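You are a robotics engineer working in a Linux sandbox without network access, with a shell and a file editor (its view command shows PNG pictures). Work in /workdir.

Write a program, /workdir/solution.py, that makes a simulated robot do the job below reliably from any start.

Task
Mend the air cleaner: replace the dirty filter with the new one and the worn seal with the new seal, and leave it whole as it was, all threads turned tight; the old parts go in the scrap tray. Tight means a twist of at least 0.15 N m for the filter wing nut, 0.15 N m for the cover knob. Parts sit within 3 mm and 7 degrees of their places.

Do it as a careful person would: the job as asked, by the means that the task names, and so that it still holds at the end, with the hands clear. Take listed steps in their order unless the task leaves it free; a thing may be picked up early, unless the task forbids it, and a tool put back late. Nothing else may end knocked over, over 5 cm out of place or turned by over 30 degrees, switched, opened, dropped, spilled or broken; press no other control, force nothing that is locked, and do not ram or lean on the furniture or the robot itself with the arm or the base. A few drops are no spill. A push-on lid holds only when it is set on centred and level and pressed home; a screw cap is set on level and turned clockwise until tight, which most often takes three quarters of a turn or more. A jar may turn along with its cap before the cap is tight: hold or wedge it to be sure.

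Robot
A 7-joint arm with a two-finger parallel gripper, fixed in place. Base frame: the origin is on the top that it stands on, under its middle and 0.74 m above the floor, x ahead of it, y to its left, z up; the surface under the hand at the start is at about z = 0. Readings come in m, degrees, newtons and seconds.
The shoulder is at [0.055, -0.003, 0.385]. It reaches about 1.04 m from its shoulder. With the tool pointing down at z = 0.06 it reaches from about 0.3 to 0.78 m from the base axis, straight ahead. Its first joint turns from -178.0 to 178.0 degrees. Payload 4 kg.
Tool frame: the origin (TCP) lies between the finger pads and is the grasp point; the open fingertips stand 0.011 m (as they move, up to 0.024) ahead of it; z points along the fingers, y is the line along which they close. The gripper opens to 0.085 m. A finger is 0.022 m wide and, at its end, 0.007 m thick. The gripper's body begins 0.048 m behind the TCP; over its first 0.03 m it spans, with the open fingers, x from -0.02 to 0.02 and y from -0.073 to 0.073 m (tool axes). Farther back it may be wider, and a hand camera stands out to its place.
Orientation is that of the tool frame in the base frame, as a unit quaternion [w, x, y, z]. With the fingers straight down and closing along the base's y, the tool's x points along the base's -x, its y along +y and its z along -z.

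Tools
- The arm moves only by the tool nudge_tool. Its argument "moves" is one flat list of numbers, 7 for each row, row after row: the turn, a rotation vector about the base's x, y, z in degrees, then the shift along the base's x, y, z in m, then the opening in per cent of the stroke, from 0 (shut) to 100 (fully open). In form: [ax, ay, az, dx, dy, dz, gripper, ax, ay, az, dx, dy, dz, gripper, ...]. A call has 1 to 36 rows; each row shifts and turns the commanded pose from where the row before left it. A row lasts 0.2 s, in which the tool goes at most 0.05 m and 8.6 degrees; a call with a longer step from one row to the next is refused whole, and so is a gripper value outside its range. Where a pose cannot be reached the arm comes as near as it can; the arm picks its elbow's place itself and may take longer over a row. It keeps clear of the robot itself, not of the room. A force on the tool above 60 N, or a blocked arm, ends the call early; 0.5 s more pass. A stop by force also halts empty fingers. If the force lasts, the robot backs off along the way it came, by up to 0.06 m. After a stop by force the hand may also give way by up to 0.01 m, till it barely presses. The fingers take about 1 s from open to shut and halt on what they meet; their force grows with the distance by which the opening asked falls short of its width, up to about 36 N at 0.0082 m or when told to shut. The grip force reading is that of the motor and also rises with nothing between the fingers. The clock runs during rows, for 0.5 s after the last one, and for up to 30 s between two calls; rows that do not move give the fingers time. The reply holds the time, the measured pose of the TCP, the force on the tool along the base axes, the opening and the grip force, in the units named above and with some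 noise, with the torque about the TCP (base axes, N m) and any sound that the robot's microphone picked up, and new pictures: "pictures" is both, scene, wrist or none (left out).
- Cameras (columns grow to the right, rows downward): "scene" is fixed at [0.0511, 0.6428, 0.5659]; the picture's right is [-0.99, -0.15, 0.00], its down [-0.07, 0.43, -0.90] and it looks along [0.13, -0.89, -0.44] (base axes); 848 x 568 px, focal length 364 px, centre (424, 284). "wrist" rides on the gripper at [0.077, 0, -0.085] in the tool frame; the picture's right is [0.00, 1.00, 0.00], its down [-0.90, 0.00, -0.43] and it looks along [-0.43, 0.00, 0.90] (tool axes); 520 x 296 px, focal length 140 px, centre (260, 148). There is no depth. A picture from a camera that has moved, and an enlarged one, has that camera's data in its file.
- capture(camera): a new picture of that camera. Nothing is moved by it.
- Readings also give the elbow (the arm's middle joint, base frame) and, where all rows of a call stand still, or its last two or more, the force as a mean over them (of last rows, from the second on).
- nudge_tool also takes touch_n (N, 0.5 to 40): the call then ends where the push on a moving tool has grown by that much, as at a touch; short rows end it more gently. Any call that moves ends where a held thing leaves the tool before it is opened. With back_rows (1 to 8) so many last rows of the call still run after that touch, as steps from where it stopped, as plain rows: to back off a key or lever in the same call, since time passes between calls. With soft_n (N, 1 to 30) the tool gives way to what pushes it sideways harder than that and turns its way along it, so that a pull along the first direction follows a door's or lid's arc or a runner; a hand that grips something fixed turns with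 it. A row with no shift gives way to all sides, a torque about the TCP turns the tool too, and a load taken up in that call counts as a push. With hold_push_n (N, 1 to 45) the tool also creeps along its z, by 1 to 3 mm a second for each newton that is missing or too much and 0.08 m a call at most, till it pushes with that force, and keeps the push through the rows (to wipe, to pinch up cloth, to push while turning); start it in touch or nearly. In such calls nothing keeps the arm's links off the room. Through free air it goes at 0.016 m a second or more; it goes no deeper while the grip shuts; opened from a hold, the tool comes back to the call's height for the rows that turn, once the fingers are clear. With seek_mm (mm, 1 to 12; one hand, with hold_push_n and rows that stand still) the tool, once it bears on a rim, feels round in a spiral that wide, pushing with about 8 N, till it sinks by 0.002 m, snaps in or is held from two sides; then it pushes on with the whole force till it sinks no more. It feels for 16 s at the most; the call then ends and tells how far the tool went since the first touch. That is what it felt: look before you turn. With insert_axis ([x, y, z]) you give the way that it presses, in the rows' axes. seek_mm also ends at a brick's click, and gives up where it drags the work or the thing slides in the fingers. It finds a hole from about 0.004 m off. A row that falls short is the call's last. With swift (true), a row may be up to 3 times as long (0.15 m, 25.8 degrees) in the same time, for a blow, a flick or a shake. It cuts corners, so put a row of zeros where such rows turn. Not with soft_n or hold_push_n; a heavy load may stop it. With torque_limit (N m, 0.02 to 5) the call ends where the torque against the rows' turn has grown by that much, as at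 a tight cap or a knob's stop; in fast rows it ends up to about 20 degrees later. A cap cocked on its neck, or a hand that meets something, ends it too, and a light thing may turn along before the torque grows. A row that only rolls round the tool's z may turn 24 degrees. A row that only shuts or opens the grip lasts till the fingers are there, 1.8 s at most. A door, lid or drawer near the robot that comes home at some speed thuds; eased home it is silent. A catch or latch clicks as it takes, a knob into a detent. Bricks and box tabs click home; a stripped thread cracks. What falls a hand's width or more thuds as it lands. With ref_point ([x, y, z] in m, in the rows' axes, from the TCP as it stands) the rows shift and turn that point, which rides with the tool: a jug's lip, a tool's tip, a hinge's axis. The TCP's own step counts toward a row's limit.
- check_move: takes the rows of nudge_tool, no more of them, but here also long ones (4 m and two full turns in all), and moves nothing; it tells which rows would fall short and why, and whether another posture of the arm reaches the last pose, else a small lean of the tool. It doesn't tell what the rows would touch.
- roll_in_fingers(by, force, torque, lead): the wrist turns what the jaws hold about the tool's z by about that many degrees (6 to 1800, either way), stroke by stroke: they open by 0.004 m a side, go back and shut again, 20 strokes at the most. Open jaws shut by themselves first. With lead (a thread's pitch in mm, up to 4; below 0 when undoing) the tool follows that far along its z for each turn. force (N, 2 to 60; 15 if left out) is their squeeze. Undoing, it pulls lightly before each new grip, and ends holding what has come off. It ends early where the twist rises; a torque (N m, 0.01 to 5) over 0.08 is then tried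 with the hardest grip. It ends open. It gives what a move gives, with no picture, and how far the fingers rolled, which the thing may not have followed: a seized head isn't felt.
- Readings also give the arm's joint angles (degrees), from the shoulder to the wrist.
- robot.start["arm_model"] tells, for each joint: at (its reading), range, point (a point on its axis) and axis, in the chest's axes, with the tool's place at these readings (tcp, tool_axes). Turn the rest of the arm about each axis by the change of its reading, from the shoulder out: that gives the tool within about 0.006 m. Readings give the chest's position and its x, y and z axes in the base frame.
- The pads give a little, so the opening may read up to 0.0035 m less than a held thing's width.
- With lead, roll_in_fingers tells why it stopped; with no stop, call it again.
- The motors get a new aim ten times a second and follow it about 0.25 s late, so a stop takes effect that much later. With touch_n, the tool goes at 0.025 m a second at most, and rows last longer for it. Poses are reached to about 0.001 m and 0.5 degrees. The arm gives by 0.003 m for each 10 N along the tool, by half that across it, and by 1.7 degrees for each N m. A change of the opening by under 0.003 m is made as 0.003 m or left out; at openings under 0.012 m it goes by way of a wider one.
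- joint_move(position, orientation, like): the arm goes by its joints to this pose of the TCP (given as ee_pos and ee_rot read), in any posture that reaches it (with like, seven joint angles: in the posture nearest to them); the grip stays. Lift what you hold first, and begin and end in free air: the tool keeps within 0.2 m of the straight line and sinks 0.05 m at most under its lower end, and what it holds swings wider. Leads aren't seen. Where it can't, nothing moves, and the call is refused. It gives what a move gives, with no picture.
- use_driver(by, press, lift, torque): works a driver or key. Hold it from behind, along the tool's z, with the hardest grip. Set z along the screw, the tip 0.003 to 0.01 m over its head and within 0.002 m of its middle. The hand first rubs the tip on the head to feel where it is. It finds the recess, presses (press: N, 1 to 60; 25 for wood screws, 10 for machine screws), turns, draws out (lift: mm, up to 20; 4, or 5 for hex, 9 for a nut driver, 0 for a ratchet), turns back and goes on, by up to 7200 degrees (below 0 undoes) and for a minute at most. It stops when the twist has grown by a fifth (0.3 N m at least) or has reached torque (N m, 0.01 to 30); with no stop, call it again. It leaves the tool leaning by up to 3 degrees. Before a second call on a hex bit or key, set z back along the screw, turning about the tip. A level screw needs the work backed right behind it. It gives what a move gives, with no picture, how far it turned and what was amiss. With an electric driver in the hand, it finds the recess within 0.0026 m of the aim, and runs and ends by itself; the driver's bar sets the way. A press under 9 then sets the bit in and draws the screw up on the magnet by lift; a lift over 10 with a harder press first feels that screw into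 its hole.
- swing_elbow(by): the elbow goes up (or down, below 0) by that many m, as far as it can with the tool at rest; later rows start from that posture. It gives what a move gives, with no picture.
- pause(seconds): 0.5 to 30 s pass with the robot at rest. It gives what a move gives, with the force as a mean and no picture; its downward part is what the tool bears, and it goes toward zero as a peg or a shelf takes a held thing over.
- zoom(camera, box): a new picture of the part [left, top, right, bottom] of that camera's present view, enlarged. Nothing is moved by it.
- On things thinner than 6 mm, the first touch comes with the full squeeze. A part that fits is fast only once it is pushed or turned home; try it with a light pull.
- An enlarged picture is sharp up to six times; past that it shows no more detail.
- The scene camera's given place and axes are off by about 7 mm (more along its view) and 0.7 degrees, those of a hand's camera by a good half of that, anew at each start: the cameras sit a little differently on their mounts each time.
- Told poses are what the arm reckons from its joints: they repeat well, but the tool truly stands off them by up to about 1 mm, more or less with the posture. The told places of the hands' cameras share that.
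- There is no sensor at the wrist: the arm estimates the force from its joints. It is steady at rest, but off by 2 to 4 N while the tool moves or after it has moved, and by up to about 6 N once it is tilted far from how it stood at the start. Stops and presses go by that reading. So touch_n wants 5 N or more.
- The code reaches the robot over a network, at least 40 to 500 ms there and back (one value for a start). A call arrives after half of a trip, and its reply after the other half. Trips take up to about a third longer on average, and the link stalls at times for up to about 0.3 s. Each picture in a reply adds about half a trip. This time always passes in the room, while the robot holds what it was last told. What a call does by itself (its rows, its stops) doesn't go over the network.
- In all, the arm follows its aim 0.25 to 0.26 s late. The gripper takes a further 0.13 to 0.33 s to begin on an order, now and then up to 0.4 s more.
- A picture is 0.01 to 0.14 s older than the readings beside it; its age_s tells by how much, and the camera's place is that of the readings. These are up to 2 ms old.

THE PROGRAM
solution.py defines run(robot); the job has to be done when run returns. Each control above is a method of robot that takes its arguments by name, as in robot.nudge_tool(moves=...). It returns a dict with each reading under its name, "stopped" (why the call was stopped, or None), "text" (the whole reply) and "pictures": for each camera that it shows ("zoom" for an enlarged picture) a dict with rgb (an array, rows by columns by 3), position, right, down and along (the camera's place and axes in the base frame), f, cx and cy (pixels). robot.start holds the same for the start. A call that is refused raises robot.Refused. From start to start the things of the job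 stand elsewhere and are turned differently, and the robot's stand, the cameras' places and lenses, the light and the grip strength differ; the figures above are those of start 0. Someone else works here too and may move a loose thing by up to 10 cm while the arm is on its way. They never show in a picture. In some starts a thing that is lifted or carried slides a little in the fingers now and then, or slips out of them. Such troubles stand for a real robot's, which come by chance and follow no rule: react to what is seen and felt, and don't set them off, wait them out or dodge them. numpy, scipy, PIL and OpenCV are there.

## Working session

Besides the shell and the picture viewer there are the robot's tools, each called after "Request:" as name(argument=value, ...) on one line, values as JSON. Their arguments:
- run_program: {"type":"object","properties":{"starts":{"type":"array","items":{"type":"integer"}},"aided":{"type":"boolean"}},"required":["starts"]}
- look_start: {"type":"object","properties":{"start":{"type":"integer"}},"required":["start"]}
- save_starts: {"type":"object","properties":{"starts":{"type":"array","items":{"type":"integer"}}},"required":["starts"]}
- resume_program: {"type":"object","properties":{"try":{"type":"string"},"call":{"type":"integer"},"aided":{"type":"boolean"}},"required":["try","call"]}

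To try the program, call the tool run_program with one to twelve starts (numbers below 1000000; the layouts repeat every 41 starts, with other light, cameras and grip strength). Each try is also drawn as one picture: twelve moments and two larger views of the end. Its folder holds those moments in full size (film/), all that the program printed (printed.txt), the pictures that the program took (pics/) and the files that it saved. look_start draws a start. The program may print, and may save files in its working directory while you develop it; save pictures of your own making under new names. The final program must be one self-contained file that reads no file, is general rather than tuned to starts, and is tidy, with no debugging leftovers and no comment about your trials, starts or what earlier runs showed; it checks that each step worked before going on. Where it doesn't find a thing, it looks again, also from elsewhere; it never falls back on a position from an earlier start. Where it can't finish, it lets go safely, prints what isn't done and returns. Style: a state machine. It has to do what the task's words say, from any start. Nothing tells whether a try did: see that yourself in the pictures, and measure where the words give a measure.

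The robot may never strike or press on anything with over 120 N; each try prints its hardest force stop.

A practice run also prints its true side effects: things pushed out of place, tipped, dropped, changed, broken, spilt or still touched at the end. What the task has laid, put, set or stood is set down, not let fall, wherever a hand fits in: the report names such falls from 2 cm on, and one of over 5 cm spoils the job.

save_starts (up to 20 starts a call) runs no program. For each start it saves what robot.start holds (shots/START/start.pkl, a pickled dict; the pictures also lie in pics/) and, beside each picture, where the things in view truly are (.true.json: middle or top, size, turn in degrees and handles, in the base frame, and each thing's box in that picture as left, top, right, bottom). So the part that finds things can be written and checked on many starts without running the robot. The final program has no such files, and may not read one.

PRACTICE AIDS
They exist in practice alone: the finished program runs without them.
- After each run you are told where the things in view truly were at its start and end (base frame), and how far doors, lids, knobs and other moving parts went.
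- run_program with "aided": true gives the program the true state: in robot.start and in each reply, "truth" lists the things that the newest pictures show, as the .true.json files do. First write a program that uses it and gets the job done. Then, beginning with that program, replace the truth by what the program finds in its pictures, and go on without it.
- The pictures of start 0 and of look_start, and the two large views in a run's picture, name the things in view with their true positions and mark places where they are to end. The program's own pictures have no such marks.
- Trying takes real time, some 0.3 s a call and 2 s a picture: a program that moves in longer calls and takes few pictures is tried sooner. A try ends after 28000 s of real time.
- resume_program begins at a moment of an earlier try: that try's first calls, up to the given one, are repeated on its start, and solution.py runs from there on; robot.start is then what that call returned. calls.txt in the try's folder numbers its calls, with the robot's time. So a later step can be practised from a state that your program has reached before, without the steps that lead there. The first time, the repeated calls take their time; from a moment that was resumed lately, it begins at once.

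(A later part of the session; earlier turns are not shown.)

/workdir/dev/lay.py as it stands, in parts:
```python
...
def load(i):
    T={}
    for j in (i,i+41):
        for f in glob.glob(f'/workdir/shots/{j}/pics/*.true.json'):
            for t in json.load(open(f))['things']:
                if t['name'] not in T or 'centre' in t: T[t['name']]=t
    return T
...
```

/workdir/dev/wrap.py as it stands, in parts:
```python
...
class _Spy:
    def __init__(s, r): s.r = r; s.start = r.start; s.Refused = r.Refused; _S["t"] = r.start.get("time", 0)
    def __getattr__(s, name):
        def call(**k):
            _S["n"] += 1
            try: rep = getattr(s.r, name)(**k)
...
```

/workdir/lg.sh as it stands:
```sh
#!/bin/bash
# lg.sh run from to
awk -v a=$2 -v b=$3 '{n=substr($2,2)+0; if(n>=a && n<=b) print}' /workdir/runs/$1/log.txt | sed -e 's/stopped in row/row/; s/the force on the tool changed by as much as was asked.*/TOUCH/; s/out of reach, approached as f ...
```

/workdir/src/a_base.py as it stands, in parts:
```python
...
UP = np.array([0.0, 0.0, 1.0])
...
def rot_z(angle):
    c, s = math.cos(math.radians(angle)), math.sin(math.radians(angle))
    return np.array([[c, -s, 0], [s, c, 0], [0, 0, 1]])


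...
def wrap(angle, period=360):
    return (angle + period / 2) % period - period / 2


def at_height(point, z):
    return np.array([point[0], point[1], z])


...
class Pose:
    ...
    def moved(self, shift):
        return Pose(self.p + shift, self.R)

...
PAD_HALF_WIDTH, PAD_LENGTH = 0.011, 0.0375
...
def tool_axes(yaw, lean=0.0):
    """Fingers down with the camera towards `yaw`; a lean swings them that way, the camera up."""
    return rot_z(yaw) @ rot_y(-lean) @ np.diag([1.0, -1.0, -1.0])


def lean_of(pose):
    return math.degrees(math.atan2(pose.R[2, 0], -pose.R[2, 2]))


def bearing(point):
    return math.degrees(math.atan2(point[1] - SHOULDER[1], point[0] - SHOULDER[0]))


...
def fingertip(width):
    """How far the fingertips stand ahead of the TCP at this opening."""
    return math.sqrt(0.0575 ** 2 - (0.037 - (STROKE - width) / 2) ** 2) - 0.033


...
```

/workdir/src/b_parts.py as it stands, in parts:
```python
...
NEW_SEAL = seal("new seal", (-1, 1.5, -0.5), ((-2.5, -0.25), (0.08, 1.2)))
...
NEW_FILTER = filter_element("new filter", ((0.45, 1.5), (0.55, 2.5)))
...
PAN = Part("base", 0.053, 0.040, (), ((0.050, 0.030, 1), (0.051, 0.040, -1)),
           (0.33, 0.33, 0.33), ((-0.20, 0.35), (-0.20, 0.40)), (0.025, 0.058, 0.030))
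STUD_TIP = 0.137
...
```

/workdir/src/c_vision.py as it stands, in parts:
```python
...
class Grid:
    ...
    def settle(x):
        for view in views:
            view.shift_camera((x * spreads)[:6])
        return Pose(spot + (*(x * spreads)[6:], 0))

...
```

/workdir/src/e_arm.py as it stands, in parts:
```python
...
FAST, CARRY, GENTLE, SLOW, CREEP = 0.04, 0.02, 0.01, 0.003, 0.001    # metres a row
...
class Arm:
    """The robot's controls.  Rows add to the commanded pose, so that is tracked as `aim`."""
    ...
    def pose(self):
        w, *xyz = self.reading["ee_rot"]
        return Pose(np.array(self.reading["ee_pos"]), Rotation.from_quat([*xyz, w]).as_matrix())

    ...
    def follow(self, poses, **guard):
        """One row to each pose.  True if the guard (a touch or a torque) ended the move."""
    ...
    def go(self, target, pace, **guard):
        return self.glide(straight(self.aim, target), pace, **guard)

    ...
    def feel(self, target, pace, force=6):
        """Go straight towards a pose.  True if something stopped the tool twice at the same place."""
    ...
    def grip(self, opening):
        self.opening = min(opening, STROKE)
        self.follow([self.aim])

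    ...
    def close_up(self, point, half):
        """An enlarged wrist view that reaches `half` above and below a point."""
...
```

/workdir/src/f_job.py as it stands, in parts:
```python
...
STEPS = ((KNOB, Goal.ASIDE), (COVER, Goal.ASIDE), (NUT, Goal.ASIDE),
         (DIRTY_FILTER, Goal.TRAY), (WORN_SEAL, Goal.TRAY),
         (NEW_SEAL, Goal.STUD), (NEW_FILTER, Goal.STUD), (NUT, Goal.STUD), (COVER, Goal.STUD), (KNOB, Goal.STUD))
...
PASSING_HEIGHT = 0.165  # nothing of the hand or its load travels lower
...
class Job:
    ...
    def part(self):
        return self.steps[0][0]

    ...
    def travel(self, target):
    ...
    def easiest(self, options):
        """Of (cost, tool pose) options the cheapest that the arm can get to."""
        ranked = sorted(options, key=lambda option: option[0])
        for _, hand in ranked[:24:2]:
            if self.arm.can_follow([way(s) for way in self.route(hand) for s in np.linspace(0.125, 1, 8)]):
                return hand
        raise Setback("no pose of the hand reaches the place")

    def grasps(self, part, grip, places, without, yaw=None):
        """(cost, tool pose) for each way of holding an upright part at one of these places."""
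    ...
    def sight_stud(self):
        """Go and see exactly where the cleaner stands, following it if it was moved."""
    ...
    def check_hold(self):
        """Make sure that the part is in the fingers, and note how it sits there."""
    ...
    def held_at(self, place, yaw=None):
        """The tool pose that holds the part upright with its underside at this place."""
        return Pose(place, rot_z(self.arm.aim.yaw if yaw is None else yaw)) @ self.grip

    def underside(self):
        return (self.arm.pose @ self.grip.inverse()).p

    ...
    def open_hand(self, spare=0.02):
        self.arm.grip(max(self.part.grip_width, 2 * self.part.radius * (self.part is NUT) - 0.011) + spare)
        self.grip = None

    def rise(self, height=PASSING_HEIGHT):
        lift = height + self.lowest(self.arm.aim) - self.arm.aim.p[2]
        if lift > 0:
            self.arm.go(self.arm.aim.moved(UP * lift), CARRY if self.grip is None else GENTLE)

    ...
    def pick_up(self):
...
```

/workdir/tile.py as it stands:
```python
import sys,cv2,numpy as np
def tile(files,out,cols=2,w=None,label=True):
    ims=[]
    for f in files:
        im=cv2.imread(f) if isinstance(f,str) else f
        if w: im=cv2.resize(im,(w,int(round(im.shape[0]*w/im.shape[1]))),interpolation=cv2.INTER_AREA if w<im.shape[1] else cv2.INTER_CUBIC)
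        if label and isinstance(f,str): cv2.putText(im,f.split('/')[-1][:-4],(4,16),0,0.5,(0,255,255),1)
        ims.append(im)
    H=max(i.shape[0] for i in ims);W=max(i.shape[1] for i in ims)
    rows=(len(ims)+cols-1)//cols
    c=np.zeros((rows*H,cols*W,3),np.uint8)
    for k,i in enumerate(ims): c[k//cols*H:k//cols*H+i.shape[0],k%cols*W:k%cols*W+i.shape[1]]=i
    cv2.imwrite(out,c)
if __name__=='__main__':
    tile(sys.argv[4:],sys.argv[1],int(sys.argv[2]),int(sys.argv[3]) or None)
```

```bash
cd /workdir; ./lg.sh 025_start20 461 530 | cut -c1-165 | grep -v "nudge 1 " | head -40; grep -n "torque" runs/025_start20/calls.txt | sed -n 14,16p | cut -c1-600
```

```text
 992.1 #461 . nudge 20 {'torque_limit': 0.3} [401.7 -295.6 114.2] yaw 5.5 lean -0.1 F [-0.5, 1.6, -1.4] T -0.06 w 17.5 ff 30 j3,7 -12 32 row 3: the torque grew by th
 998.5 #465 . nudge 20 {'torque_limit': 0.3} [400.9 -295.4 114.1] yaw -11.3 lean -0.1 F [-1.8, 2.1, -1.0] T 0.09 w 18.2 ff 29 j3,7 -7 20 row 5: the torque grew by th
1003.7 #469 . nudge 17 {'torque_limit': 0.3} [402.0 -295.8 114.0] yaw -15.4 lean -0.1 F [0.1, -0.3, -0.8] T -0.11 w 18.2 ff 30 j3,7 -6 18 row 4: the torque grew by t
1009.1 #473 . nudge 17 {'torque_limit': 0.3} [401.1 -295.7 114.2] yaw -17.8 lean -0.0 F [-2.0, 0.9, -0.3] T -0.12 w 18.2 ff 30 j3,7 -6 16 row 3: the torque grew by t
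1014.5 #477 . nudge 17 {'torque_limit': 0.3} [401.2 -295.4 114.0] yaw -19.5 lean 0.1 F [-1.6, 0.0, 0.5] T -0.04 w 18.2 ff 30 j3,7 -5 15 row 3: the torque grew by the
1020.3 #481 . nudge 16 {'torque_limit': 0.3} [402.2 -295.6 114.2] yaw -23.4 lean 0.1 F [0.3, 0.6, -1.4] T -0.24 w 18.2 ff 30 j3,7 -4 12 row 3: the torque grew by the
1026.0 #485 . nudge 16 {'torque_limit': 0.3} [401.2 -295.2 114.0] yaw -25.9 lean 0.1 F [-0.4, 0.9, -0.6] T 0.04 w 18.5 ff 30 j3,7 -3 11 row 3: the torque grew by the
1031.8 #489 . nudge 16 {'torque_limit': 0.3} [401.3 -295.1 113.9] yaw -27.3 lean 0.0 F [-0.9, 0.0, 0.2] T 0.03 w 18.2 ff 30 j3,7 -3 10 row 3: the torque grew by the 
1037.3 #493 . nudge 15 {'torque_limit': 0.3} [401.4 -295.1 113.9] yaw -30.5 lean 0.0 F [0.4, 1.1, -0.3] T 0.09 w 18.5 ff 30 j3,7 -2 7 row 3: the torque grew by the a
1043.1 #497 . nudge 15 {'torque_limit': 0.3} [401.4 -295.1 113.8] yaw -30.5 lean 0.0 F [0.8, 1.0, -0.5] T -0.15 w 18.5 ff 30 j3,7 -2 7 row 2: the torque grew by the 
1048.7 #501 . nudge 15 {'torque_limit': 0.3} [401.4 -295.0 113.7] yaw -31.6 lean 0.0 F [-0.4, 1.9, 0.5] T -0.09 w 18.5 ff 30 j3,7 -1 7 row 3: the torque grew by the 
1054.0 #505 . nudge 15 {'torque_limit': 0.3} [401.6 -294.8 114.0] yaw -31.4 lean -0.0 F [-0.1, 1.4, 0.2] T -0.09 w 18.2 ff 30 j3,7 -1 7 row 3: the torque grew by the
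1059.5 #509 . nudge 15 {'torque_limit': 0.3} [401.2 -295.7 113.9] yaw -36.4 lean 0.0 F [0.1, 0.3, -2.1] T -0.24 w 18.5 ff 30 j3,7 0 4 row 4: the torque grew by the a
1065.1 #513 . nudge 14 {'torque_limit': 0.3} [401.5 -294.5 114.1] yaw -38.3 lean -0.1 F [0.4, 1.4, -0.7] T -0.16 w 18.5 ff 29 j3,7 0 2 row 3: the torque grew by the 
1070.5 #517 . nudge 14 {'torque_limit': 0.3} [401.5 -296.6 113.9] yaw -40.4 lean -0.0 F [-1.3, -1.5, -0.3] T 0.12 w 18.2 ff 29 j3,7 0 1 row 3: the torque grew by the
1076.2 #521 . nudge 14 {'torque_limit': 0.3} [401.7 -294.1 114.0] yaw -45.0 lean -0.3 F [1.5, 3.9, -0.8] T 0.14 w 18.2 ff 30 j3,7 2 -1 row 4: the torque grew by the 
1081.8 #525 . nudge 13 {'torque_limit': 0.3} [402.8 -295.0 114.3] yaw -45.5 lean 0.4 F [0.8, 0.9, -0.9] T -0.02 w 18.2 ff 30 j3,7 2 -2 row 3: the torque grew by the 
1087.0 #529 . nudge 13 {'torque_limit': 0.3} [402.2 -295.1 114.2] yaw -48.1 lean -0.2 F [1.5, -0.1, 0.2] T 0.07 w 18.2 ff 30 j3,7 2 -3 row 3: the torque grew by the 
```

```bash
cd /workdir; grep -n -E " (61[0-4])\.[0-9]" runs/025_start20/calls.txt | cut -c1-200 | head; head -3 runs/025_start20/calls.txt | cut -c1-200; ./lg.sh 025_start11 272 345 | cut -c1-150 | grep -v "nudge 3 "
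```

```text
296:296 611.2 s nudge_tool
297:297 613.0 s nudge_tool
298:298 614.7 s nudge_tool
1 1.3 s nudge_tool
2 3.2 s nudge_tool
3 7.8 s nudge_tool
 647.2 #272 M worn seal [434.8 -122.5 4.0] d[0.8 -0.5] yaw -10 sure 0.53 TRUE [0.2 1.5 -0.0] tilt 0
 647.2 #272 STATE choose new seal
 647.2 #272 STATE pick_up new seal
 649.5 #273 . nudge 1 [431.8 -117.3 89.1] yaw -63.3 lean 40.0 F [-3.1, -3.4, -0.5] T 0.31 w 71.5 ff 0 j3,7 13 -20 
 649.5 #274 P [794.4 -354.6 26.4] rel 30 lean 30 cost 0.26
 653.5 #275 . nudge 8 [431.6 -117.8 304.1] yaw -63.0 lean 40.2 F [-3.0, -1.5, -0.6] T 0.18 w 71.5 ff 0 j3,7 16 58 
 659.5 #276 . nudge 18 [790.4 -307.0 304.3] yaw -2.5 lean 31.0 F [-2.1, 0.8, 0.1] T -0.04 w 71.5 ff 0 j3,7 -103 175 oor 
 659.5 #276 SETBACK pick_up Setback oorr as the arm can
 659.5 #276 STATE recover new seal
 661.0 #277 . nudge 1 [790.4 -307.0 304.2] yaw -2.5 lean 31.0 F [-2.1, 0.9, 0.1] T -0.04 w 66.5 ff 0 j3,7 -103 175 
 661.0 #277 STATE choose new seal
 661.0 #277 STATE pick_up new seal
 662.6 #278 . nudge 1 [790.4 -307.0 304.2] yaw -2.5 lean 31.0 F [-2.1, 0.9, 0.1] T -0.04 w 71.5 ff 0 j3,7 -103 175 
 662.6 #279 . check row 9, 10, 11, 12, 13, 14, 15, 16 (row 9: joint 7 at its end (1 is at the shoulder); short by 0.013 m and 1.0 degrees; another pos
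 662.6 #280 . check row 9, 10, 11, 12, 13, 14, 15, 16 (row 9: joint 7 at its end (1 is at the shoulder); short by 0.015 m and 3.0 degrees; another pos
 662.6 #281 P [795.5 -351.3 26.4] rel -15 lean 30 cost 1.43
 666.9 #282 . nudge 8 [795.7 -350.5 184.4] yaw -40.5 lean 30.3 F [-1.3, -2.5, -0.7] T 0.23 w 71.5 ff 0 j3,7 -90 129 
 668.9 #283 . nudge 5 [794.9 -351.0 83.7] yaw -40.6 lean 30.1 F [-1.8, 0.3, 0.0] T 0.06 w 71.5 ff 0 j3,7 -87 126 
 672.9 #284 . swing 0 {'by': 0.3} [795.3 -350.9 84.4] yaw -40.7 lean 30.1 F [-2.1, -0.7, 0.4] T 0.19 w 71.5 ff 0 j3,7 -13 137 oor 
 672.9 #285 M new seal [799.5 -355.2 0.0] d[0.5 -1.0] yaw -9 sure 0.77 TRUE [-0.5 0.2 0.0] tilt 0
 675.6 #286 . nudge 5 [795.4 -352.3 41.9] yaw -40.8 lean 30.1 F [-2.3, -1.8, 1.0] T 0.24 w 71.5 ff 0 j3,7 -11 136 
 679.3 #288 . nudge 6 {'tn': 6} [796.6 -352.2 27.3] yaw -40.8 lean 30.1 F [-2.8, -0.6, 0.7] T 0.28 w 71.5 ff 0 j3,7 -11 136 
 681.1 #289 . nudge 1 [796.4 -352.1 27.2] yaw -40.8 lean 30.1 F [-2.7, -0.6, 1.3] T 0.26 w 43.2 ff 3 j3,7 -11 136 
 683.0 #290 . nudge 5 [796.0 -352.5 46.6] yaw -40.8 lean 30.1 F [-1.6, -1.0, 1.0] T -0.01 w 43.2 ff 3 j3,7 -12 136 
 683.0 #291 M held new seal d[-5.1 0.2 2.7] pitch -8.7 sure 0.91 TRUE [-1.4 -0.6 -0.7] tilt 0
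 683.0 #291 STATE fit new seal
 683.0 #292 P [533.6 -184.4 207.2] rel 0 lean 0 cost 0.00
 687.5 #293 . nudge 11 [795.9 -352.8 207.4] yaw -40.8 lean 30.1 F [-0.4, -0.4, 1.1] T -0.04 w 43.2 ff 3 j3,7 -17 143 
 692.2 #294 . nudge 19 [533.8 -184.7 208.0] yaw -21.4 lean 0.1 F [0.0, -0.3, 2.2] T -0.07 w 43.2 ff 3 j3,7 -42 152 
 694.2 #295 . swing 0 {'by': 0.3} [533.4 -184.4 207.3] yaw -21.4 lean -0.0 F [-0.2, -0.7, 1.2] T -0.05 w 43.2 ff 4 j3,7 -20 166 oor 
 694.2 #296 M base [596.1 -207.6 0.0] d[0.1 1.2] yaw -0 sure 0.97 TRUE [-1.1 0.6 0.5] tilt 0
 694.2 #297 P [590.4 -205.1 60.7] rel -0 lean 39 cost 0.00
 698.4 #298 . nudge 9 [590.2 -204.2 207.5] yaw -21.2 lean 38.6 F [-2.1, -0.9, 0.8] T 0.1 w 43.2 ff 4 j3,7 22 133 
 699.9 #300 M held new seal d[0.0 -0.0 0.0] pitch -0.0 sure 0.99 TRUE [2.6 -2.2 -3.6] tilt 8
 702.6 #301 . nudge 5 [590.1 -205.3 171.9] yaw -21.4 lean 38.6 F [-0.9, -0.7, 1.5] T 0.05 w 43.2 ff 3 j3,7 26 135 
 710.5 #302 . nudge 35 {'tn': 6} [590.2 -205.2 75.6] yaw -21.4 lean 38.6 F [-2.3, -0.3, 2.5] T 0.16 w 44.9 ff 8 j3,7 29 139 
 712.7 #303 . nudge 6 {'tn': 5} [589.9 -205.3 72.7] yaw -21.3 lean 38.7 F [-3.0, -0.7, 5.5] T 0.16 w 44.4 ff 8 j3,7 29 139 
 716.1 #304 . nudge 12 {'tn': 12} [590.7 -206.1 66.8] yaw -21.4 lean 39.1 F [-3.2, -1.8, 11.5] T 0.24 w 45.1 ff 10 j3,7 29 139 
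 718.2 #305 . nudge 1 [590.4 -206.1 66.0] yaw -21.5 lean 38.9 F [-1.3, -1.7, 1.7] T 0.32 w 60.5 ff 0 j3,7 29 139 
 718.2 #305 STATE press new seal
 720.2 #306 . nudge 5 [590.5 -204.8 86.2] yaw -21.5 lean 38.6 F [-2.3, -0.1, -0.1] T 0.09 w 60.5 ff 0 j3,7 29 137 
 725.1 #309 . nudge 1 [590.8 -205.6 83.4] yaw -21.5 lean 38.6 F [-1.9, -1.2, -0.1] T 0.17 w 31.2 ff 0 j3,7 29 137 
 730.0 #310 . nudge 20 {'tn': 25} [590.6 -206.6 74.8] yaw -21.7 lean 39.0 F [-5.7, -0.3, 15.1] T 0.09 w 31.7 ff 1 j3,7 29 138 
 734.5 #311 . nudge 20 {'tn': 25} [591.1 -206.0 73.9] yaw -21.3 lean 39.0 F [-1.0, -2.8, 2.1] T 0.19 w 30.5 ff 0 j3,7 30 137 row 17: TOUCH
 741.0 #314 . nudge 20 {'tn': 5} [590.6 -206.0 74.0] yaw -21.2 lean 38.9 F [-2.3, -0.2, 0.8] T 0.07 w 30.7 ff 0 j3,7 30 138 row 13: TOUCH
 746.9 #315 . nudge 27 {'tn': 40} [590.6 -205.6 73.6] yaw -21.6 lean 39.4 F [-2.3, -1.5, 2.7] T 0.13 w 30.7 ff 0 j3,7 31 137 row 24: TOUCH
 753.1 #318 . nudge 20 {'tn': 5} [590.9 -205.7 73.6] yaw -21.2 lean 38.8 F [-1.7, -1.4, 1.9] T 0.2 w 30.7 ff 0 j3,7 31 136 row 11: TOUCH
 753.1 #318 SETBACK press Setback the new seal does not go home
 753.1 #318 STATE recover new seal
 755.0 #319 . nudge 1 [590.9 -205.8 73.5] yaw -21.2 lean 38.8 F [-1.9, -1.4, 1.5] T 0.21 w 66.0 ff 0 j3,7 31 136 
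 757.6 #320 . nudge 8 [590.4 -206.3 185.5] yaw -21.0 lean 38.8 F [-0.7, -1.0, 0.7] T 0.05 w 66.0 ff 0 j3,7 28 130 
 757.6 #320 STATE choose new seal
 757.6 #320 STATE press new seal
 759.5 #321 . nudge 5 [591.1 -205.9 210.6] yaw -21.0 lean 38.8 F [-0.3, 0.7, 1.6] T -0.04 w 66.0 ff 0 j3,7 26 127 
 763.5 #322 . nudge 15 [590.0 -205.1 83.0] yaw -21.1 lean 38.9 F [-1.5, -1.2, 1.8] T 0.17 w 66.0 ff 0 j3,7 32 135 
 765.5 #323 . nudge 1 [590.1 -205.0 82.9] yaw -21.1 lean 38.9 F [-1.4, -1.3, 1.8] T 0.17 w 30.7 ff 0 j3,7 32 135 
 771.4 #324 . nudge 36 {'tn': 25} [590.0 -205.1 73.4] yaw -21.3 lean 39.2 F [-2.9, -0.1, 3.6] T 0.06 w 30.7 ff 0 j3,7 32 136 row 25: TOUCH
 777.8 #327 . nudge 21 {'tn': 5} [590.4 -204.9 73.6] yaw -20.8 lean 38.6 F [-1.4, -1.2, 2.1] T 0.18 w 30.7 ff 0 j3,7 32 135 row 10: TOUCH
 783.8 #328 . nudge 27 {'tn': 40} [590.5 -206.7 72.7] yaw -21.6 lean 39.1 F [-3.3, -1.3, 2.2] T 0.11 w 30.7 ff 0 j3,7 33 134 row 25: TOUCH
 790.3 #331 . nudge 20 {'tn': 5} [590.6 -206.4 72.9] yaw -21.3 lean 38.8 F [-1.4, -0.5, 1.1] T 0.07 w 30.7 ff 0 j3,7 33 133 row 12: TOUCH
 790.3 #331 SETBACK press Setback the new seal does not go home
 790.3 #331 STATE recover new seal
 792.0 #332 . nudge 1 [590.6 -206.4 72.8] yaw -21.3 lean 38.8 F [-1.1, -0.7, 0.6] T 0.07 w 66.0 ff 0 j3,7 33 133 
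 794.6 #333 . nudge 8 [590.2 -206.3 185.7] yaw -21.3 lean 38.9 F [-1.7, -0.5, 1.1] T 0.1 w 66.0 ff 0 j3,7 31 127 
 794.6 #333 STATE choose new seal
 794.6 #333 STATE press new seal
 796.5 #334 . nudge 5 [589.9 -206.0 210.2] yaw -21.3 lean 38.9 F [-2.5, -0.9, 0.7] T 0.05 w 66.0 ff 0 j3,7 29 124 
 800.5 #335 . nudge 15 [589.8 -205.0 82.5] yaw -21.4 lean 39.2 F [-1.2, 0.8, 0.8] T -0.08 w 66.0 ff 0 j3,7 34 133 
 803.8 #337 . nudge 1 [589.9 -205.1 82.9] yaw -21.3 lean 38.8 F [-1.6, -0.6, 0.4] T 0.09 w 30.7 ff 0 j3,7 34 133 
 809.9 #338 . nudge 36 {'tn': 25} [590.3 -204.5 72.8] yaw -21.4 lean 39.0 F [-1.4, -1.1, 2.1] T 0.21 w 30.7 ff 0 j3,7 35 132 row 25: TOUCH
 816.3 #341 . nudge 21 {'tn': 5} [590.8 -205.6 72.5] yaw -21.0 lean 38.7 F [-1.8, 0.2, 1.3] T -0.04 w 30.7 ff 0 j3,7 35 131 row 12: TOUCH
 822.5 #342 . nudge 26 {'tn': 40} [590.6 -205.3 70.5] yaw -21.8 lean 39.6 F [-12.2, 4.7, 37.0] T 0.1 w 33.1 ff 5 j3,7 36 132 
 824.4 #343 . nudge 6 [589.4 -205.6 77.9] yaw -21.8 lean 38.9 F [-3.1, 0.2, 1.3] T -0.02 w 30.7 ff 0 j3,7 35 131 row 6: the held thing left the tool; 
 824.4 #343 text time: 824.4 | ee_pos: [0.5894, -0.2056, 0.0779] | ee_rot: [0.066, 0.926, -0.177, 0.326] | force: [-3.1, 0.2, 1.3] | torque: [0.04, -0
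 824.4 #343 SETBACK press Setback row 6: the held thing left the tool; the commanded pose is now the measured one
 824.4 #343 STATE recover new seal
 826.4 #344 . nudge 1 [589.5 -205.8 78.2] yaw -21.6 lean 38.9 F [-2.4, -1.1, 1.4] T 0.08 w 66.0 ff 0 j3,7 35 131 
 828.9 #345 . nudge 8 [589.8 -205.8 186.3] yaw -21.7 lean 38.9 F [-1.4, -1.5, 0.6] T 0.17 w 66.0 ff 0 j3,7 34 125 
 828.9 #345 STATE choose new seal
 828.9 #345 STATE press new seal
```

```bash
cd /workdir; cat > dev/exp.sh <<'E'
#!/bin/bash
# exp.sh file.py : solution.py = sources + wrapper + experiment (which defines run)
cd /workdir
cat src/a_base.py src/b_parts.py src/c_vision.py src/d_bench.py src/e_arm.py src/f_job.py dev/wrap.py > solution.py
echo "RESUME = ''" >> solution.py
cat $1 >> solution.py
E
chmod +x dev/exp.sh
cat > dev/x_press.py <<'E'
def run(robot):
    arm = Arm(_Spy(robot)); arm.opening = 0.06
    stud = np.array([0.4018, -0.2949, 0]); part = NEW_SEAL
    def truth():
        r = robot.capture(camera="wrist")
        for t in r.get("truth", []):
            if t["name"] == "new seal": print("   seal", t)
    lean = lean_of(arm.aim)
    tips = Pose(at_height(stud, 0.04), rot_z(arm.aim.yaw)) @ Pose(np.zeros(3), tool_axes(0, lean)) @ Pose(np.array([PAD_HALF_WIDTH, 0, -fingertip(0.031)]))
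    print("home", tips.p)
    arm.go(arm.aim.moved(UP * 0.025), GENTLE); truth()
    arm.close_up(at_height(stud, 0.045), 0.03)
    arm.settle(tips.moved(UP * 0.018)); arm.grip(0.031)
    arm.go(tips.moved(UP*0.008), CREEP)
    for d in (4, 0, -3, -6):
        arm.follow([tips.moved(UP * d / 1000)] * 10)
        print(d, (arm.pose.p - tips.p) * 1000, arm.reading["force"], arm.width)
        arm.follow([arm.aim] * 15)
        print(d, (arm.pose.p - tips.p) * 1000, arm.reading["force"], arm.width, arm.reading["text"][-200:] if d == -6 else "")
        truth(); arm.close_up(at_height(stud, 0.045), 0.03)
E
dev/exp.sh dev/x_press.py
```

```text
(no output)
```

Request:
resume_program(try="025_start20", call=297, aided=true)

```text
start 20: the program crashed; ended at 613 s after 0 calls; force stops 0; side effects: none; picture: runs/026_start20/film.png
truly, at the start (base frame, m): air cleaner base middle [0.402, -0.295, 0.069], turned -92.0 degrees; new seal middle [0.774, -0.412, 0.005], turned 120.0 degrees; new filter middle [0.87, -0.32, 0.024], turned -113.0 degrees; air cleaner cover middle [0.402, -0.295, 0.079], turned -92.0 degrees; cover knob middle [0.402, -0.295, 0.139], turned -92.0 degrees; scrap tray top [0.325, -0.014, 0.004], turned -45.0 degrees
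truly, at the end (base frame, m): air cleaner base middle [0.401, -0.295, 0.069], turned -92.0 degrees; new seal middle [0.402, -0.296, 0.045], turned 123.0 degrees; new filter middle [0.87, -0.32, 0.024], turned -113.0 degrees; air cleaner cover middle [0.61, -0.181, 0.049], turned -69.0 degrees; filter wing nut middle [0.421, -0.49, 0.009], turned -16.0 degrees; cover knob middle [0.481, -0.12, 0.012], turned 26.0 degrees; dirty filter middle [0.358, -0.045, 0.028], turned -60.0 degrees; worn seal middle [0.312, -0.001, 0.009], turned -94.0 degrees; scrap tray top [0.325, -0.014, 0.004], turned -45.0 degrees; scrap tray middle [0.325, -0.014, 0.015], turned -45.0 degrees
Traceback (most recent call last):
  File "solution.py", line 1569, in run
    arm = Arm(_Spy(robot)); arm.opening = 0.06
  File "solution.py", line 784, in __init__
    self.lens = robot.start["pictures"]["wrist"]
                ~~~~~~~~~~~~~~~~~~~~~~~^^^^^^^^^
KeyError: 'wrist'
```

```bash
cd /workdir; python - <<'E'
s=open('dev/wrap.py').read()
s=s.replace('''    def __init__(s, r): s.r = r; s.start = r.start; s.Refused = r.Refused; _S["t"] = r.start.get("time", 0)
''','''    def __init__(s, r):
        s.r = r; s.start = dict(r.start); s.Refused = r.Refused; _S["t"] = r.start.get("time", 0)
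        if "wrist" not in s.start.get("pictures", {}): s.start["pictures"] = r.capture(camera="wrist")["pictures"]
''')
open('dev/wrap.py','w').write(s)
E
grep -n "class _Spy" -A4 dev/wrap.py; dev/exp.sh dev/x_press.py
```

```text
11:class _Spy:
12-    def __init__(s, r):
13-        s.r = r; s.start = dict(r.start); s.Refused = r.Refused; _S["t"] = r.start.get("time", 0)
14-        if "wrist" not in s.start.get("pictures", {}): s.start["pictures"] = r.capture(camera="wrist")["pictures"]
15-    def __getattr__(s, name):
```

Request:
resume_program(try="025_start20", call=297, aided=true)

```text
start 20: the program ran to its end; ended at 651 s after 24 calls; force stops 0; side effects: ac seal is still touched; picture: runs/027_start20/film.png
truly, at the start (base frame, m): air cleaner base middle [0.402, -0.295, 0.069], turned -92.0 degrees; new seal middle [0.774, -0.412, 0.005], turned 120.0 degrees; new filter middle [0.87, -0.32, 0.024], turned -113.0 degrees; air cleaner cover middle [0.402, -0.295, 0.079], turned -92.0 degrees; cover knob middle [0.402, -0.295, 0.139], turned -92.0 degrees; scrap tray top [0.325, -0.014, 0.004], turned -45.0 degrees
truly, at the end (base frame, m): air cleaner base middle [0.402, -0.295, 0.069], turned -92.0 degrees; new seal middle [0.402, -0.295, 0.041], turned 123.0 degrees; new filter middle [0.87, -0.32, 0.024], turned -113.0 degrees; air cleaner cover middle [0.61, -0.181, 0.049], turned -69.0 degrees; filter wing nut middle [0.421, -0.49, 0.009], turned -16.0 degrees; cover knob middle [0.481, -0.12, 0.012], turned 26.0 degrees; dirty filter middle [0.358, -0.045, 0.028], turned -60.0 degrees; worn seal middle [0.312, -0.001, 0.009], turned -94.0 degrees; scrap tray top [0.325, -0.014, 0.004], turned -45.0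 degrees; scrap tray middle [0.325, -0.014, 0.015], turned -45.0 degrees
home [ 0.3998 -0.2939  0.066 ]
   seal {'name': 'new seal', 'centre': [0.402, -0.296, 0.045], 'size': [0.046, 0.046, 0.01], 'yaw': 123.0, 'tilt': 16, 'foot_top_z': [0.032, 0.058]}
4 [0.545  0.5146 9.3399] [-4.3, 0.7, 9.7] 0.0317
4 [0.645  0.6146 9.1399] [-4.0, 0.6, 9.2] 0.0317 
   seal {'name': 'new seal', 'centre': [0.402, -0.296, 0.044], 'size': [0.046, 0.046, 0.01], 'yaw': 122.0, 'tilt': 18, 'foot_top_z': [0.03, 0.059]}
0 [0.745  0.3146 8.7399] [-5.7, 2.6, 17.4] 0.0323
0 [0.545  0.4146 8.4399] [-5.8, 2.6, 16.8] 0.0323 
   seal {'name': 'new seal', 'centre': [0.402, -0.296, 0.044], 'size': [0.046, 0.046, 0.01], 'yaw': 122.0, 'tilt': 17, 'foot_top_z': [0.03, 0.058]}
-3 [0.145  0.5146 7.8399] [-7.3, 2.5, 21.9] 0.0323
-3 [0.045  0.5146 7.3399] [-7.3, 2.5, 20.9] 0.0323 
   seal {'name': 'new seal', 'centre': [0.402, -0.296, 0.043], 'size': [0.046, 0.046, 0.01], 'yaw': 123.0, 'tilt': 14, 'foot_top_z': [0.03, 0.055]}
-6 [-0.055   0.7146  6.6399] [-8.2, 3.2, 25.8] 0.0327
-6 [-0.455   0.6146  5.6399] [-8.2, 3.0, 23.8] 0.0327 [0.2209, -0.2899, 0.644]
joints allow a turn about the tool's z of: [310.0, -270.0]
chest position: [-0.0, 0.0001, 0.3848]
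chest axes: [[1.0, 0.0, 0.0003], [0.0, 1.0, -0.0003], [-0.0003, 0.0003, 1.0]]
   seal {'name': 'new seal', 'centre': [0.402, -0.295, 0.041], 'size': [0.046, 0.046, 0.01], 'yaw': 123.0, 'tilt': 12, 'foot_top_z': [0.03, 0.052]}
```

```bash
cd /workdir; ls runs/027_start20/pics; python tile.py view/a.jpg 3 520 runs/027_start20/pics/*zoom.png runs/025_start20/m0284* runs/025_start20/m0292* runs/025_start11/m0291* runs/025_start11/m0300*
```

```text
347_wrist.json
347_wrist.png
349_wrist.json
349_wrist.png
350_zoom.json
350_zoom.png
357_wrist.json
357_wrist.png
358_zoom.json
358_zoom.png
361_wrist.json
361_wrist.png
362_zoom.json
362_zoom.png
366_wrist.json
366_wrist.png
367_zoom.json
367_zoom.png
370_wrist.json
370_wrist.png
371_zoom.json
371_zoom.png
```

View /workdir/view/a.jpg

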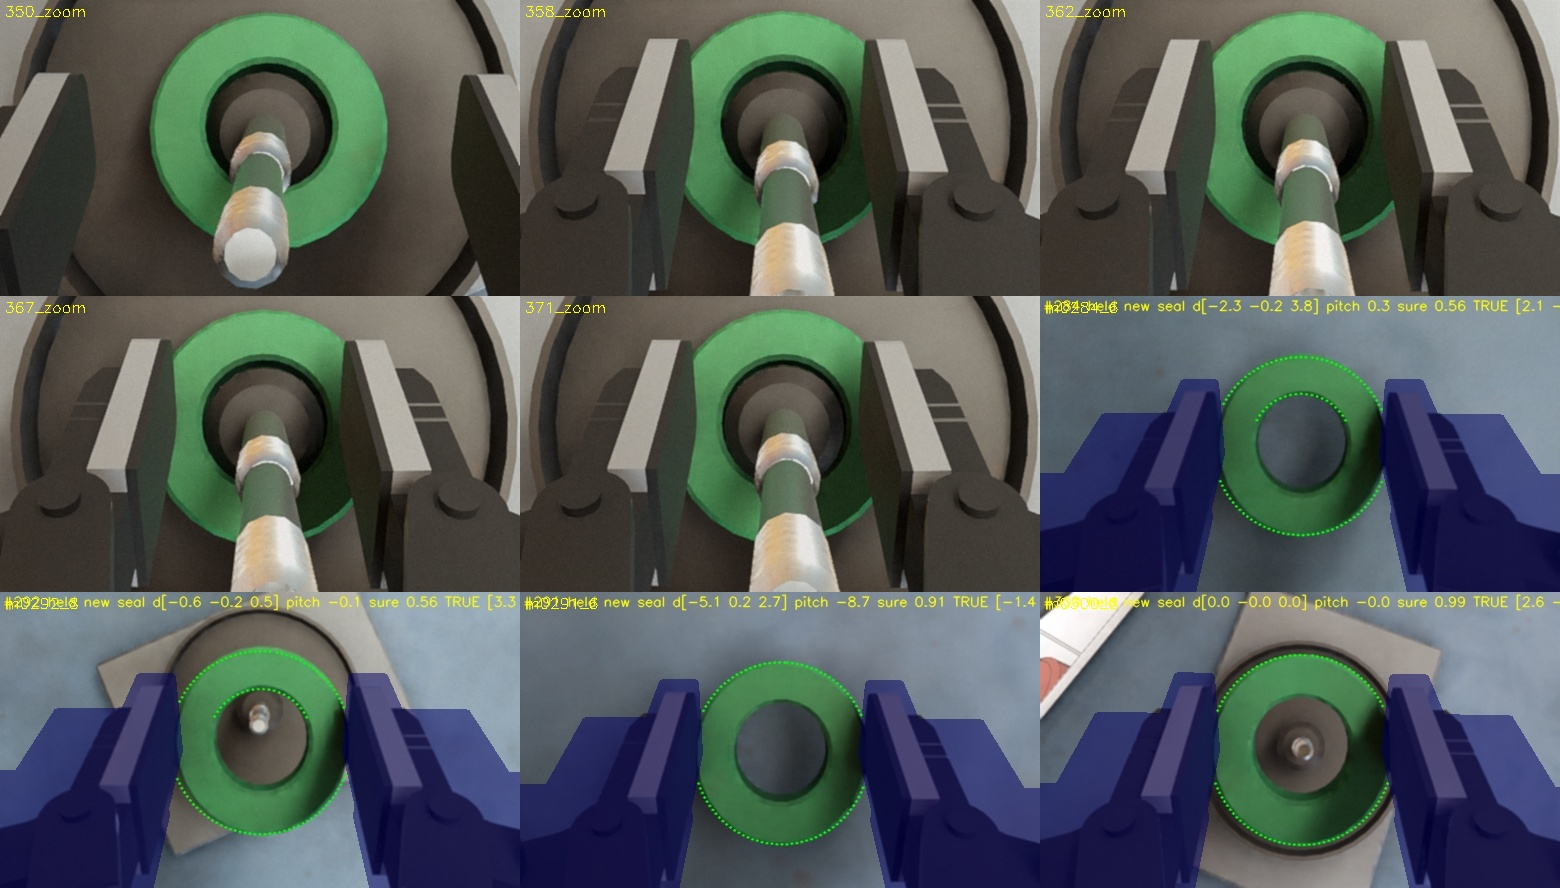

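```bash
cd /workdir; cat > dev/x_press.py <<'E'
def run(robot):
    arm = Arm(_Spy(robot)); arm.opening = 0.041; part = NEW_SEAL
    def truth(tag):
        r = robot.capture(camera="wrist"); T = {t["name"]: t for t in r.get("truth", [])}
        t = T["new seal"]; print("   ", tag, t["centre"], t.get("tilt"), t.get("foot_top_z"), "w", arm.width, arm.reading["force"])
        return T
    T = truth("start"); stud = at_height(T["air cleaner base"]["centre"], 0); c = np.array(T["new seal"]["centre"])
    arm.go(arm.aim.moved(UP * (0.058 - c[2])), SLOW); truth("58")
    arm.go(arm.aim.moved(-UP * 0.004), CREEP); truth("54")
    arm.go(arm.aim.moved(-UP * 0.003), CREEP); truth("51")
    arm.grip(0.06); truth("open")
    lean = lean_of(arm.aim)
    tips = Pose(at_height(stud, 0.04), rot_z(arm.aim.yaw)) @ Pose(np.zeros(3), tool_axes(0, lean)) @ Pose(np.array([PAD_HALF_WIDTH, 0, -fingertip(0.031)]))
    arm.go(arm.aim.moved(UP * 0.02), GENTLE)
    arm.close_up(at_height(stud, 0.045), 0.03)
    arm.settle(tips.moved(UP * 0.018)); arm.grip(0.031)
    for d in (10, 7, 4, 0, -3, -6):
        arm.go(tips.moved(UP * d / 1000), CREEP)
        truth("%d %s" % (d, ((arm.pose.p - tips.p) * 1000).round(1)))
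E
dev/exp.sh dev/x_press.py; grep -E " (59[89]|600)\.[0-9] s" runs/025_start20/calls.txt;  grep -E " 70[1-3]\.[0-9] s" runs/025_start11/calls.txt
```

```text
293 598.5 s nudge_tool
301 702.6 s nudge_tool
```

Request:
resume_program(try="025_start20", call=293, aided=true)

```text
start 20: the program ran to its end; ended at 633 s after 26 calls; force stops 0; side effects: ac seal is still touched; ac seal does not stay where it was left; picture: runs/028_start20/film.png
truly, at the start (base frame, m): air cleaner base middle [0.402, -0.295, 0.069], turned -92.0 degrees; new seal middle [0.774, -0.412, 0.005], turned 120.0 degrees; new filter middle [0.87, -0.32, 0.024], turned -113.0 degrees; air cleaner cover middle [0.402, -0.295, 0.079], turned -92.0 degrees; cover knob middle [0.402, -0.295, 0.139], turned -92.0 degrees; scrap tray top [0.325, -0.014, 0.004], turned -45.0 degrees
truly, at the end (base frame, m): air cleaner base middle [0.401, -0.295, 0.069], turned -92.0 degrees; new seal middle [0.402, -0.295, 0.043], turned 123.0 degrees; new filter middle [0.87, -0.32, 0.024], turned -113.0 degrees; air cleaner cover middle [0.61, -0.181, 0.049], turned -69.0 degrees; filter wing nut middle [0.421, -0.49, 0.009], turned -16.0 degrees; cover knob middle [0.481, -0.12, 0.012], turned 26.0 degrees; dirty filter middle [0.358, -0.045, 0.028], turned -60.0 degrees; worn seal middle [0.312, -0.001, 0.009], turned -94.0 degrees; scrap tray top [0.325, -0.014, 0.004], turned -45.0 degrees; scrap tray middle [0.325, -0.014, 0.015], turned -45.0 degrees
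    start [0.402, -0.297, 0.15] 0 [0.145, 0.155] w 0.0432 [-1.8, -0.3, -0.8]
    58 [0.401, -0.297, 0.058] 0 [0.053, 0.063] w 0.0459 [-3.0, -0.4, -0.7]
    54 [0.401, -0.297, 0.054] 0 [0.049, 0.059] w 0.0459 [-3.3, 0.8, -1.6]
    51 [0.401, -0.297, 0.052] 0 [0.047, 0.057] w 0.0459 [-2.5, -0.2, -0.8]
    open [0.401, -0.297, 0.05] 3 [0.043, 0.056] w 0.0601 [-2.4, -0.2, -0.5]
    10 [ 0.3  0.1 14.5] [0.401, -0.296, 0.05] 1 [0.044, 0.056] w 0.0317 [-2.6, 0.2, 9.0]
    7 [ 0.6  0.1 10.9] [0.401, -0.296, 0.046] 6 [0.038, 0.054] w 0.0317 [-1.0, 0.0, 6.7]
    4 [ 1.2 -0.3  9.2] [0.401, -0.296, 0.045] 12 [0.034, 0.056] w 0.0317 [-0.5, 0.9, 9.2]
    0 [ 1.9 -0.   8.3] [0.402, -0.296, 0.044] 15 [0.031, 0.056] w 0.0317 [-1.9, 1.9, 15.3]
    -3 [1.8 0.2 7.4] [0.402, -0.296, 0.043] 15 [0.031, 0.056] w 0.032 [-3.2, 2.9, 20.3]
    -6 [1.5 0.1 6.8] [0.402, -0.295, 0.043] 14 [0.03, 0.055] w 0.0327 [-4.6, 4.0, 27.4]
```

```bash
cd /workdir; python - <<'E'
s=open('dev/x_press.py').read()
i=s.index("    for d in (10, 7")
s=s[:i]+'''    out = rot_z(arm.aim.yaw)[:, 0]
    for off, ds in ((-0.004, (10, 7, 4, 0)), (-0.009, (4, 0, -3)), (0.006, (4, 0, -3)), (0, (0, -3))):
        arm.go(Pose(at_height(arm.aim.p, tips.p[2] + 0.016), arm.aim.R), SLOW)
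        arm.settle(tips.moved(UP * 0.016 + out * off))
        for d in ds:
            arm.go(tips.moved(UP * d / 1000 + out * off), CREEP)
            truth("%.3f %d %s" % (off, d, ((arm.pose.p - tips.p) * 1000).round(1)))
'''
open('dev/x_press.py','w').write(s)
E
dev/exp.sh dev/x_press.py
```

```text
(no output)
```

Request:
resume_program(try="025_start20", call=293, aided=true)

```text
start 20: the program crashed; ended at 632 s after 26 calls; force stops 0; side effects: none; picture: runs/029_start20/film.png
truly, at the start (base frame, m): air cleaner base middle [0.402, -0.295, 0.069], turned -92.0 degrees; new seal middle [0.774, -0.412, 0.005], turned 120.0 degrees; new filter middle [0.87, -0.32, 0.024], turned -113.0 degrees; air cleaner cover middle [0.402, -0.295, 0.079], turned -92.0 degrees; cover knob middle [0.402, -0.295, 0.139], turned -92.0 degrees; scrap tray top [0.325, -0.014, 0.004], turned -45.0 degrees
truly, at the end (base frame, m): air cleaner base middle [0.401, -0.295, 0.069], turned -92.0 degrees; new seal middle [0.401, -0.295, 0.043], turned 123.0 degrees; new filter middle [0.87, -0.32, 0.024], turned -113.0 degrees; air cleaner cover middle [0.61, -0.181, 0.049], turned -69.0 degrees; filter wing nut middle [0.421, -0.49, 0.009], turned -16.0 degrees; cover knob middle [0.481, -0.12, 0.012], turned 26.0 degrees; dirty filter middle [0.358, -0.045, 0.028], turned -60.0 degrees; worn seal middle [0.312, -0.001, 0.009], turned -94.0 degrees; scrap tray top [0.325, -0.014, 0.004], turned -45.0 degrees; scrap tray middle [0.325, -0.014, 0.015], turned -45.0 degrees
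    start [0.402, -0.297, 0.15] 0 [0.145, 0.155] w 0.0432 [-1.8, -0.3, -0.8]
    58 [0.401, -0.297, 0.058] 0 [0.053, 0.063] w 0.0459 [-3.0, -0.4, -0.7]
    54 [0.401, -0.297, 0.055] 0 [0.049, 0.06] w 0.0459 [-3.1, 0.4, -2.1]
    51 [0.401, -0.297, 0.052] 0 [0.047, 0.057] w 0.0459 [-3.9, 0.2, -1.3]
    open [0.401, -0.297, 0.05] 3 [0.043, 0.056] w 0.0601 [-3.9, 0.2, -1.1]
    -0.004 10 [-3.4  2.2 14. ] [0.401, -0.296, 0.05] 1 [0.044, 0.055] w 0.0317 [-4.0, 2.2, 8.8]
    -0.004 7 [-3.4  2.1 13.9] [0.401, -0.296, 0.05] 2 [0.044, 0.055] w 0.0317 [-5.2, 3.3, 15.5]
    -0.004 4 [-3.4  1.9 13.8] [0.401, -0.296, 0.05] 2 [0.044, 0.055] w 0.032 [-6.3, 4.4, 22.1]
    -0.004 0 [-4.4  3.2  5.6] [0.401, -0.295, 0.043] 13 [0.031, 0.055] w 0.032 [-7.3, 4.9, 15.1]
Traceback (most recent call last):
  File "solution.py", line 1588, in run
    arm.go(Pose(at_height(arm.aim.p, tips.p[2] + 0.016), arm.aim.R), SLOW)
    ~~~~~~^^^^^^^^^^^^^^^^^^^^^^^^^^^^^^^^^^^^^^^^^^^^^^^^^^^^^^^^^^^^^^^^
  File "solution.py", line 838, in go
    return self.glide(straight(self.aim, target), pace, **guard)
           ~~~~~~~~~~^^^^^^^^^^^^^^^^^^^^^^^^^^^^^^^^^^^^^^^^^^^
  File "solution.py", line 834, in glide
    return any(self.follow([way((call + share) / calls) for share in np.cumsum(steps) / steps.sum()], **guard)
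  File "solution.py", line 834, in <genexpr>
    return any(self.follow([way((call + share) / calls) for share in np.cumsum(steps) / steps.sum()], **guard)
               ~~~~~~~~~~~^^^^^^^^^^^^^^^^^^^^^^^^^^^^^^^^^^^^^^^^^^^^^^^^^^^^^^^^^^^^^^^^^^^^^^^^^^^^^^^^^^^^
  File "solution.py", line 820, in follow
    raise Setback(stopped)
<run_path>.Setback: stopped in row 6: the held thing left the tool; the commanded pose is now the measured one
```

```bash
cd /workdir; cat >> dev/wrap.py <<'E'
def _load(robot, path):
    job = Job(_Spy(robot))
    d = pickle.load(open(path, "rb")); m = np.load(os.path.dirname(path) + "/maps.npz"); P = {p.name: p for p, _ in STEPS}
    b = job.bench; b.stud = d["bench"]["stud"]; b.tray = Pose(*d["tray"]); b.loose = {P[n]: Pose(*v) for n, v in d["loose"].items()}
    b.stack = [P[n] for n in d["stack"]]; b.bare = m["bare"]; b.room = m["room"].astype(float); job.arm.mount = d["mount"]; job.steps = job.steps[10 - d["steps"]:]
    job.arm.opening = d["opening"]; return job
E
cat > dev/x_press2.py <<'E'
def run(robot):
    job = _load(robot, "/workdir/runs/025_start20/state05.pkl"); arm = job.arm; bench = job.bench; arm.opening = 0.041
    def truth(tag):
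        r = robot.capture(camera="scene"); T = {t["name"]: t for t in r.get("truth", [])}
        r = robot.capture(camera="wrist"); T.update({t["name"]: t for t in r.get("truth", [])})
        print("   ", tag, *[(n[4:], T[n]["centre"], T[n].get("tilt")) for n in ("new seal", "new filter") if n in T], "w", arm.width, arm.reading["force"])
        return T
    c = np.array(truth("start")["new seal"]["centre"])
    arm.go(arm.aim.moved(UP * (0.052 - c[2])), SLOW)
    arm.grip(0.06); truth("open")
    job.steps.pop(0); bench.stack.append(NEW_SEAL); del bench.loose[NEW_SEAL]
    job.rise(); job.pick_up(); job.sight_stud(); part = NEW_FILTER
    seat = at_height(bench.stud, part.seat)
    yaw = job.easiest(job.grasps(part, job.grip, [seat], (PAN,))).yaw
    job.travel(job.held_at(at_height(seat, PASSING_HEIGHT), yaw)); job.check_hold()
    arm.settle(job.held_at(at_height(seat, STUD_TIP + 0.004)))
    print(arm.feel(job.held_at(seat), SLOW), job.underside()); truth("down")
    job.open_hand(0.014); truth("open"); job.rise()
    tips = Pose(at_height(bench.stud, 0.088 + fingertip(0.02)), tool_axes(bearing(bench.stud)))
    job.travel(tips.moved(UP * 0.075)); arm.grip(0.02); arm.settle(tips.moved(UP * 0.02))
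    for d in (13, 10, 7, 4, 0, -3, -6):
        arm.go(tips.moved(UP * d / 1000), CREEP)
        truth("%d %s" % (d, ((arm.pose.p - tips.p) * 1000).round(1)))
    arm.go(tips.moved(UP * 0.02), SLOW); truth("up")
E
dev/exp.sh dev/x_press2.py
```

```text
(no output)
```

Request:
resume_program(try="025_start20", call=293, aided=true)

```text
start 20: the program crashed; ended at 609 s after 7 calls; force stops 0; side effects: none; picture: runs/030_start20/film.png
truly, at the start (base frame, m): air cleaner base middle [0.402, -0.295, 0.069], turned -92.0 degrees; new seal middle [0.774, -0.412, 0.005], turned 120.0 degrees; new filter middle [0.87, -0.32, 0.024], turned -113.0 degrees; air cleaner cover middle [0.402, -0.295, 0.079], turned -92.0 degrees; cover knob middle [0.402, -0.295, 0.139], turned -92.0 degrees; scrap tray top [0.325, -0.014, 0.004], turned -45.0 degrees
truly, at the end (base frame, m): air cleaner base middle [0.401, -0.295, 0.069], turned -92.0 degrees; new seal middle [0.401, -0.296, 0.05], turned 124.0 degrees; new filter middle [0.87, -0.32, 0.024], turned -113.0 degrees; air cleaner cover middle [0.61, -0.181, 0.049], turned -69.0 degrees; filter wing nut middle [0.421, -0.49, 0.009], turned -16.0 degrees; cover knob middle [0.481, -0.12, 0.012], turned 26.0 degrees; dirty filter middle [0.358, -0.045, 0.028], turned -60.0 degrees; worn seal middle [0.312, -0.001, 0.009], turned -94.0 degrees; scrap tray top [0.325, -0.014, 0.004], turned -45.0 degrees; scrap tray middle [0.325, -0.014, 0.015], turned -45.0 degrees
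,  0.0023,  0.01  ],
       [ 0.0226,  0.0045,  0.01  ],
       [ 0.022 ,  0.0067,  0.01  ],
       [ 0.0212,  0.0088,  0.01  ],
       [ 0.0203,  0.0108,  0.01  ],
       [ 0.0191,  0.0128,  0.01  ],
       [ 0.0178,  0.0146,  0.01  ],
       [ 0.0163,  0.0163,  0.01  ],
       [ 0.0146,  0.0178,  0.01  ],
       [ 0.0128,  0.0191,  0.01  ],
       [ 0.0108,  0.0203,  0.01  ],
       [ 0.0088,  0.0212,  0.01  ],
       [ 0.0067,  0.022 ,  0.01  ],
       [ 0.0045,  0.0226,  0.01  ],
       [ 0.0023,  0.0229,  0.01  ],
       [ 0.    ,  0.023 ,  0.01  ],
       [-0.0023,  0.0229,  0.01  ],
       [-0.0045,  0.0226,  0.01  ],
       [-0.0067,  0.022 ,  0.01  ],
       [-0.0088,  0.0212,  0.01  ],
       [-0.0108,  0.0203,  0.01  ],
       [-0.0128,  0.0191,  0.01  ],
       [-0.0146,  0.0178,  0.01  ],
       [-0.0163,  0.0163,  0.01  ],
       [-0.0178,  0.0146,  0.01  ],
       [-0.0191,  0.0128,  0.01  ],
       [-0.0203,  0.0108,  0.01  ],
       [-0.0212,  0.0088,  0.01  ],
       [-0.022 ,  0.0067,  0.01  ],
       [-0.0226,  0.0045,  0.01  ],
       [-0.0229,  0.0023,  0.01  ],
       [-0.023 ,  0.    ,  0.01  ],
       [-0.0229, -0.0023,  0.01  ],
       [-0.0226, -0.0045,  0.01  ],
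       [-0.022 , -0.0067,  0.01  ],
       [-0.0212, -0.0088,  0.01  ],
       [-0.0203, -0.0108,  0.01  ],
       [-0.0191, -0.0128,  0.01  ],
       [-0.0178, -0.0146,  0.01  ],
       [-0.0163, -0.0163,  0.01  ],
       [-0.0146, -0.0178,  0.01  ],
       [-0.0128, -0.0191,  0.01  ],
       [-0.0108, -0.0203,  0.01  ],
       [-0.0088, -0.0212,  0.01  ],
       [-0.0067, -0.022 ,  0.01  ],
       [-0.0045, -0.0226,  0.01  ],
       [-0.0023, -0.0229,  0.01  ],
       [-0.    , -0.023 ,  0.01  ],
       [ 0.0023, -0.0229,  0.01  ],
       [ 0.0045, -0.0226,  0.01  ],
       [ 0.0067, -0.022 ,  0.01  ],
       [ 0.0088, -0.0212,  0.01  ],
       [ 0.0108, -0.0203,  0.01  ],
       [ 0.0128, -0.0191,  0.01  ],
       [ 0.0146, -0.0178,  0.01  ],
       [ 0.0163, -0.0163,  0.01  ],
       [ 0.0178, -0.0146,  0.01  ],
       [ 0.0191, -0.0128,  0.01  ],
       [ 0.0203, -0.0108,  0.01  ],
       [ 0.0212, -0.0088,  0.01  ],
       [ 0.022 , -0.0067,  0.01  ],
       [ 0.0226, -0.0045,  0.01  ],
       [ 0.0229, -0.0023,  0.01  ]]),), rings=((0.0133, 0.01, -1),), tint=(-1, 1.5, -0.5), hue=((-2.5, -0.25), (0.08, 1.2)), patch=(0.014, 0.022, 0.008), seat=0.03, grip_width=0.046, grip_level=0.002, squeeze=0.041, leans=(30, 40, 50, 58, -30), lead=0.0, free_run=0.012, period=0.0)
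```

```bash
cd /workdir; sed -i 's/bench.stack.append(NEW_SEAL); del bench.loose\[NEW_SEAL\]/bench.stack = [NEW_SEAL]; bench.loose.pop(NEW_SEAL, 0)/' dev/x_press2.py; echo 'Part.__repr__ = lambda s: s.name' >> dev/wrap.py; dev/exp.sh dev/x_press2.py
```

```text
(no output)
```

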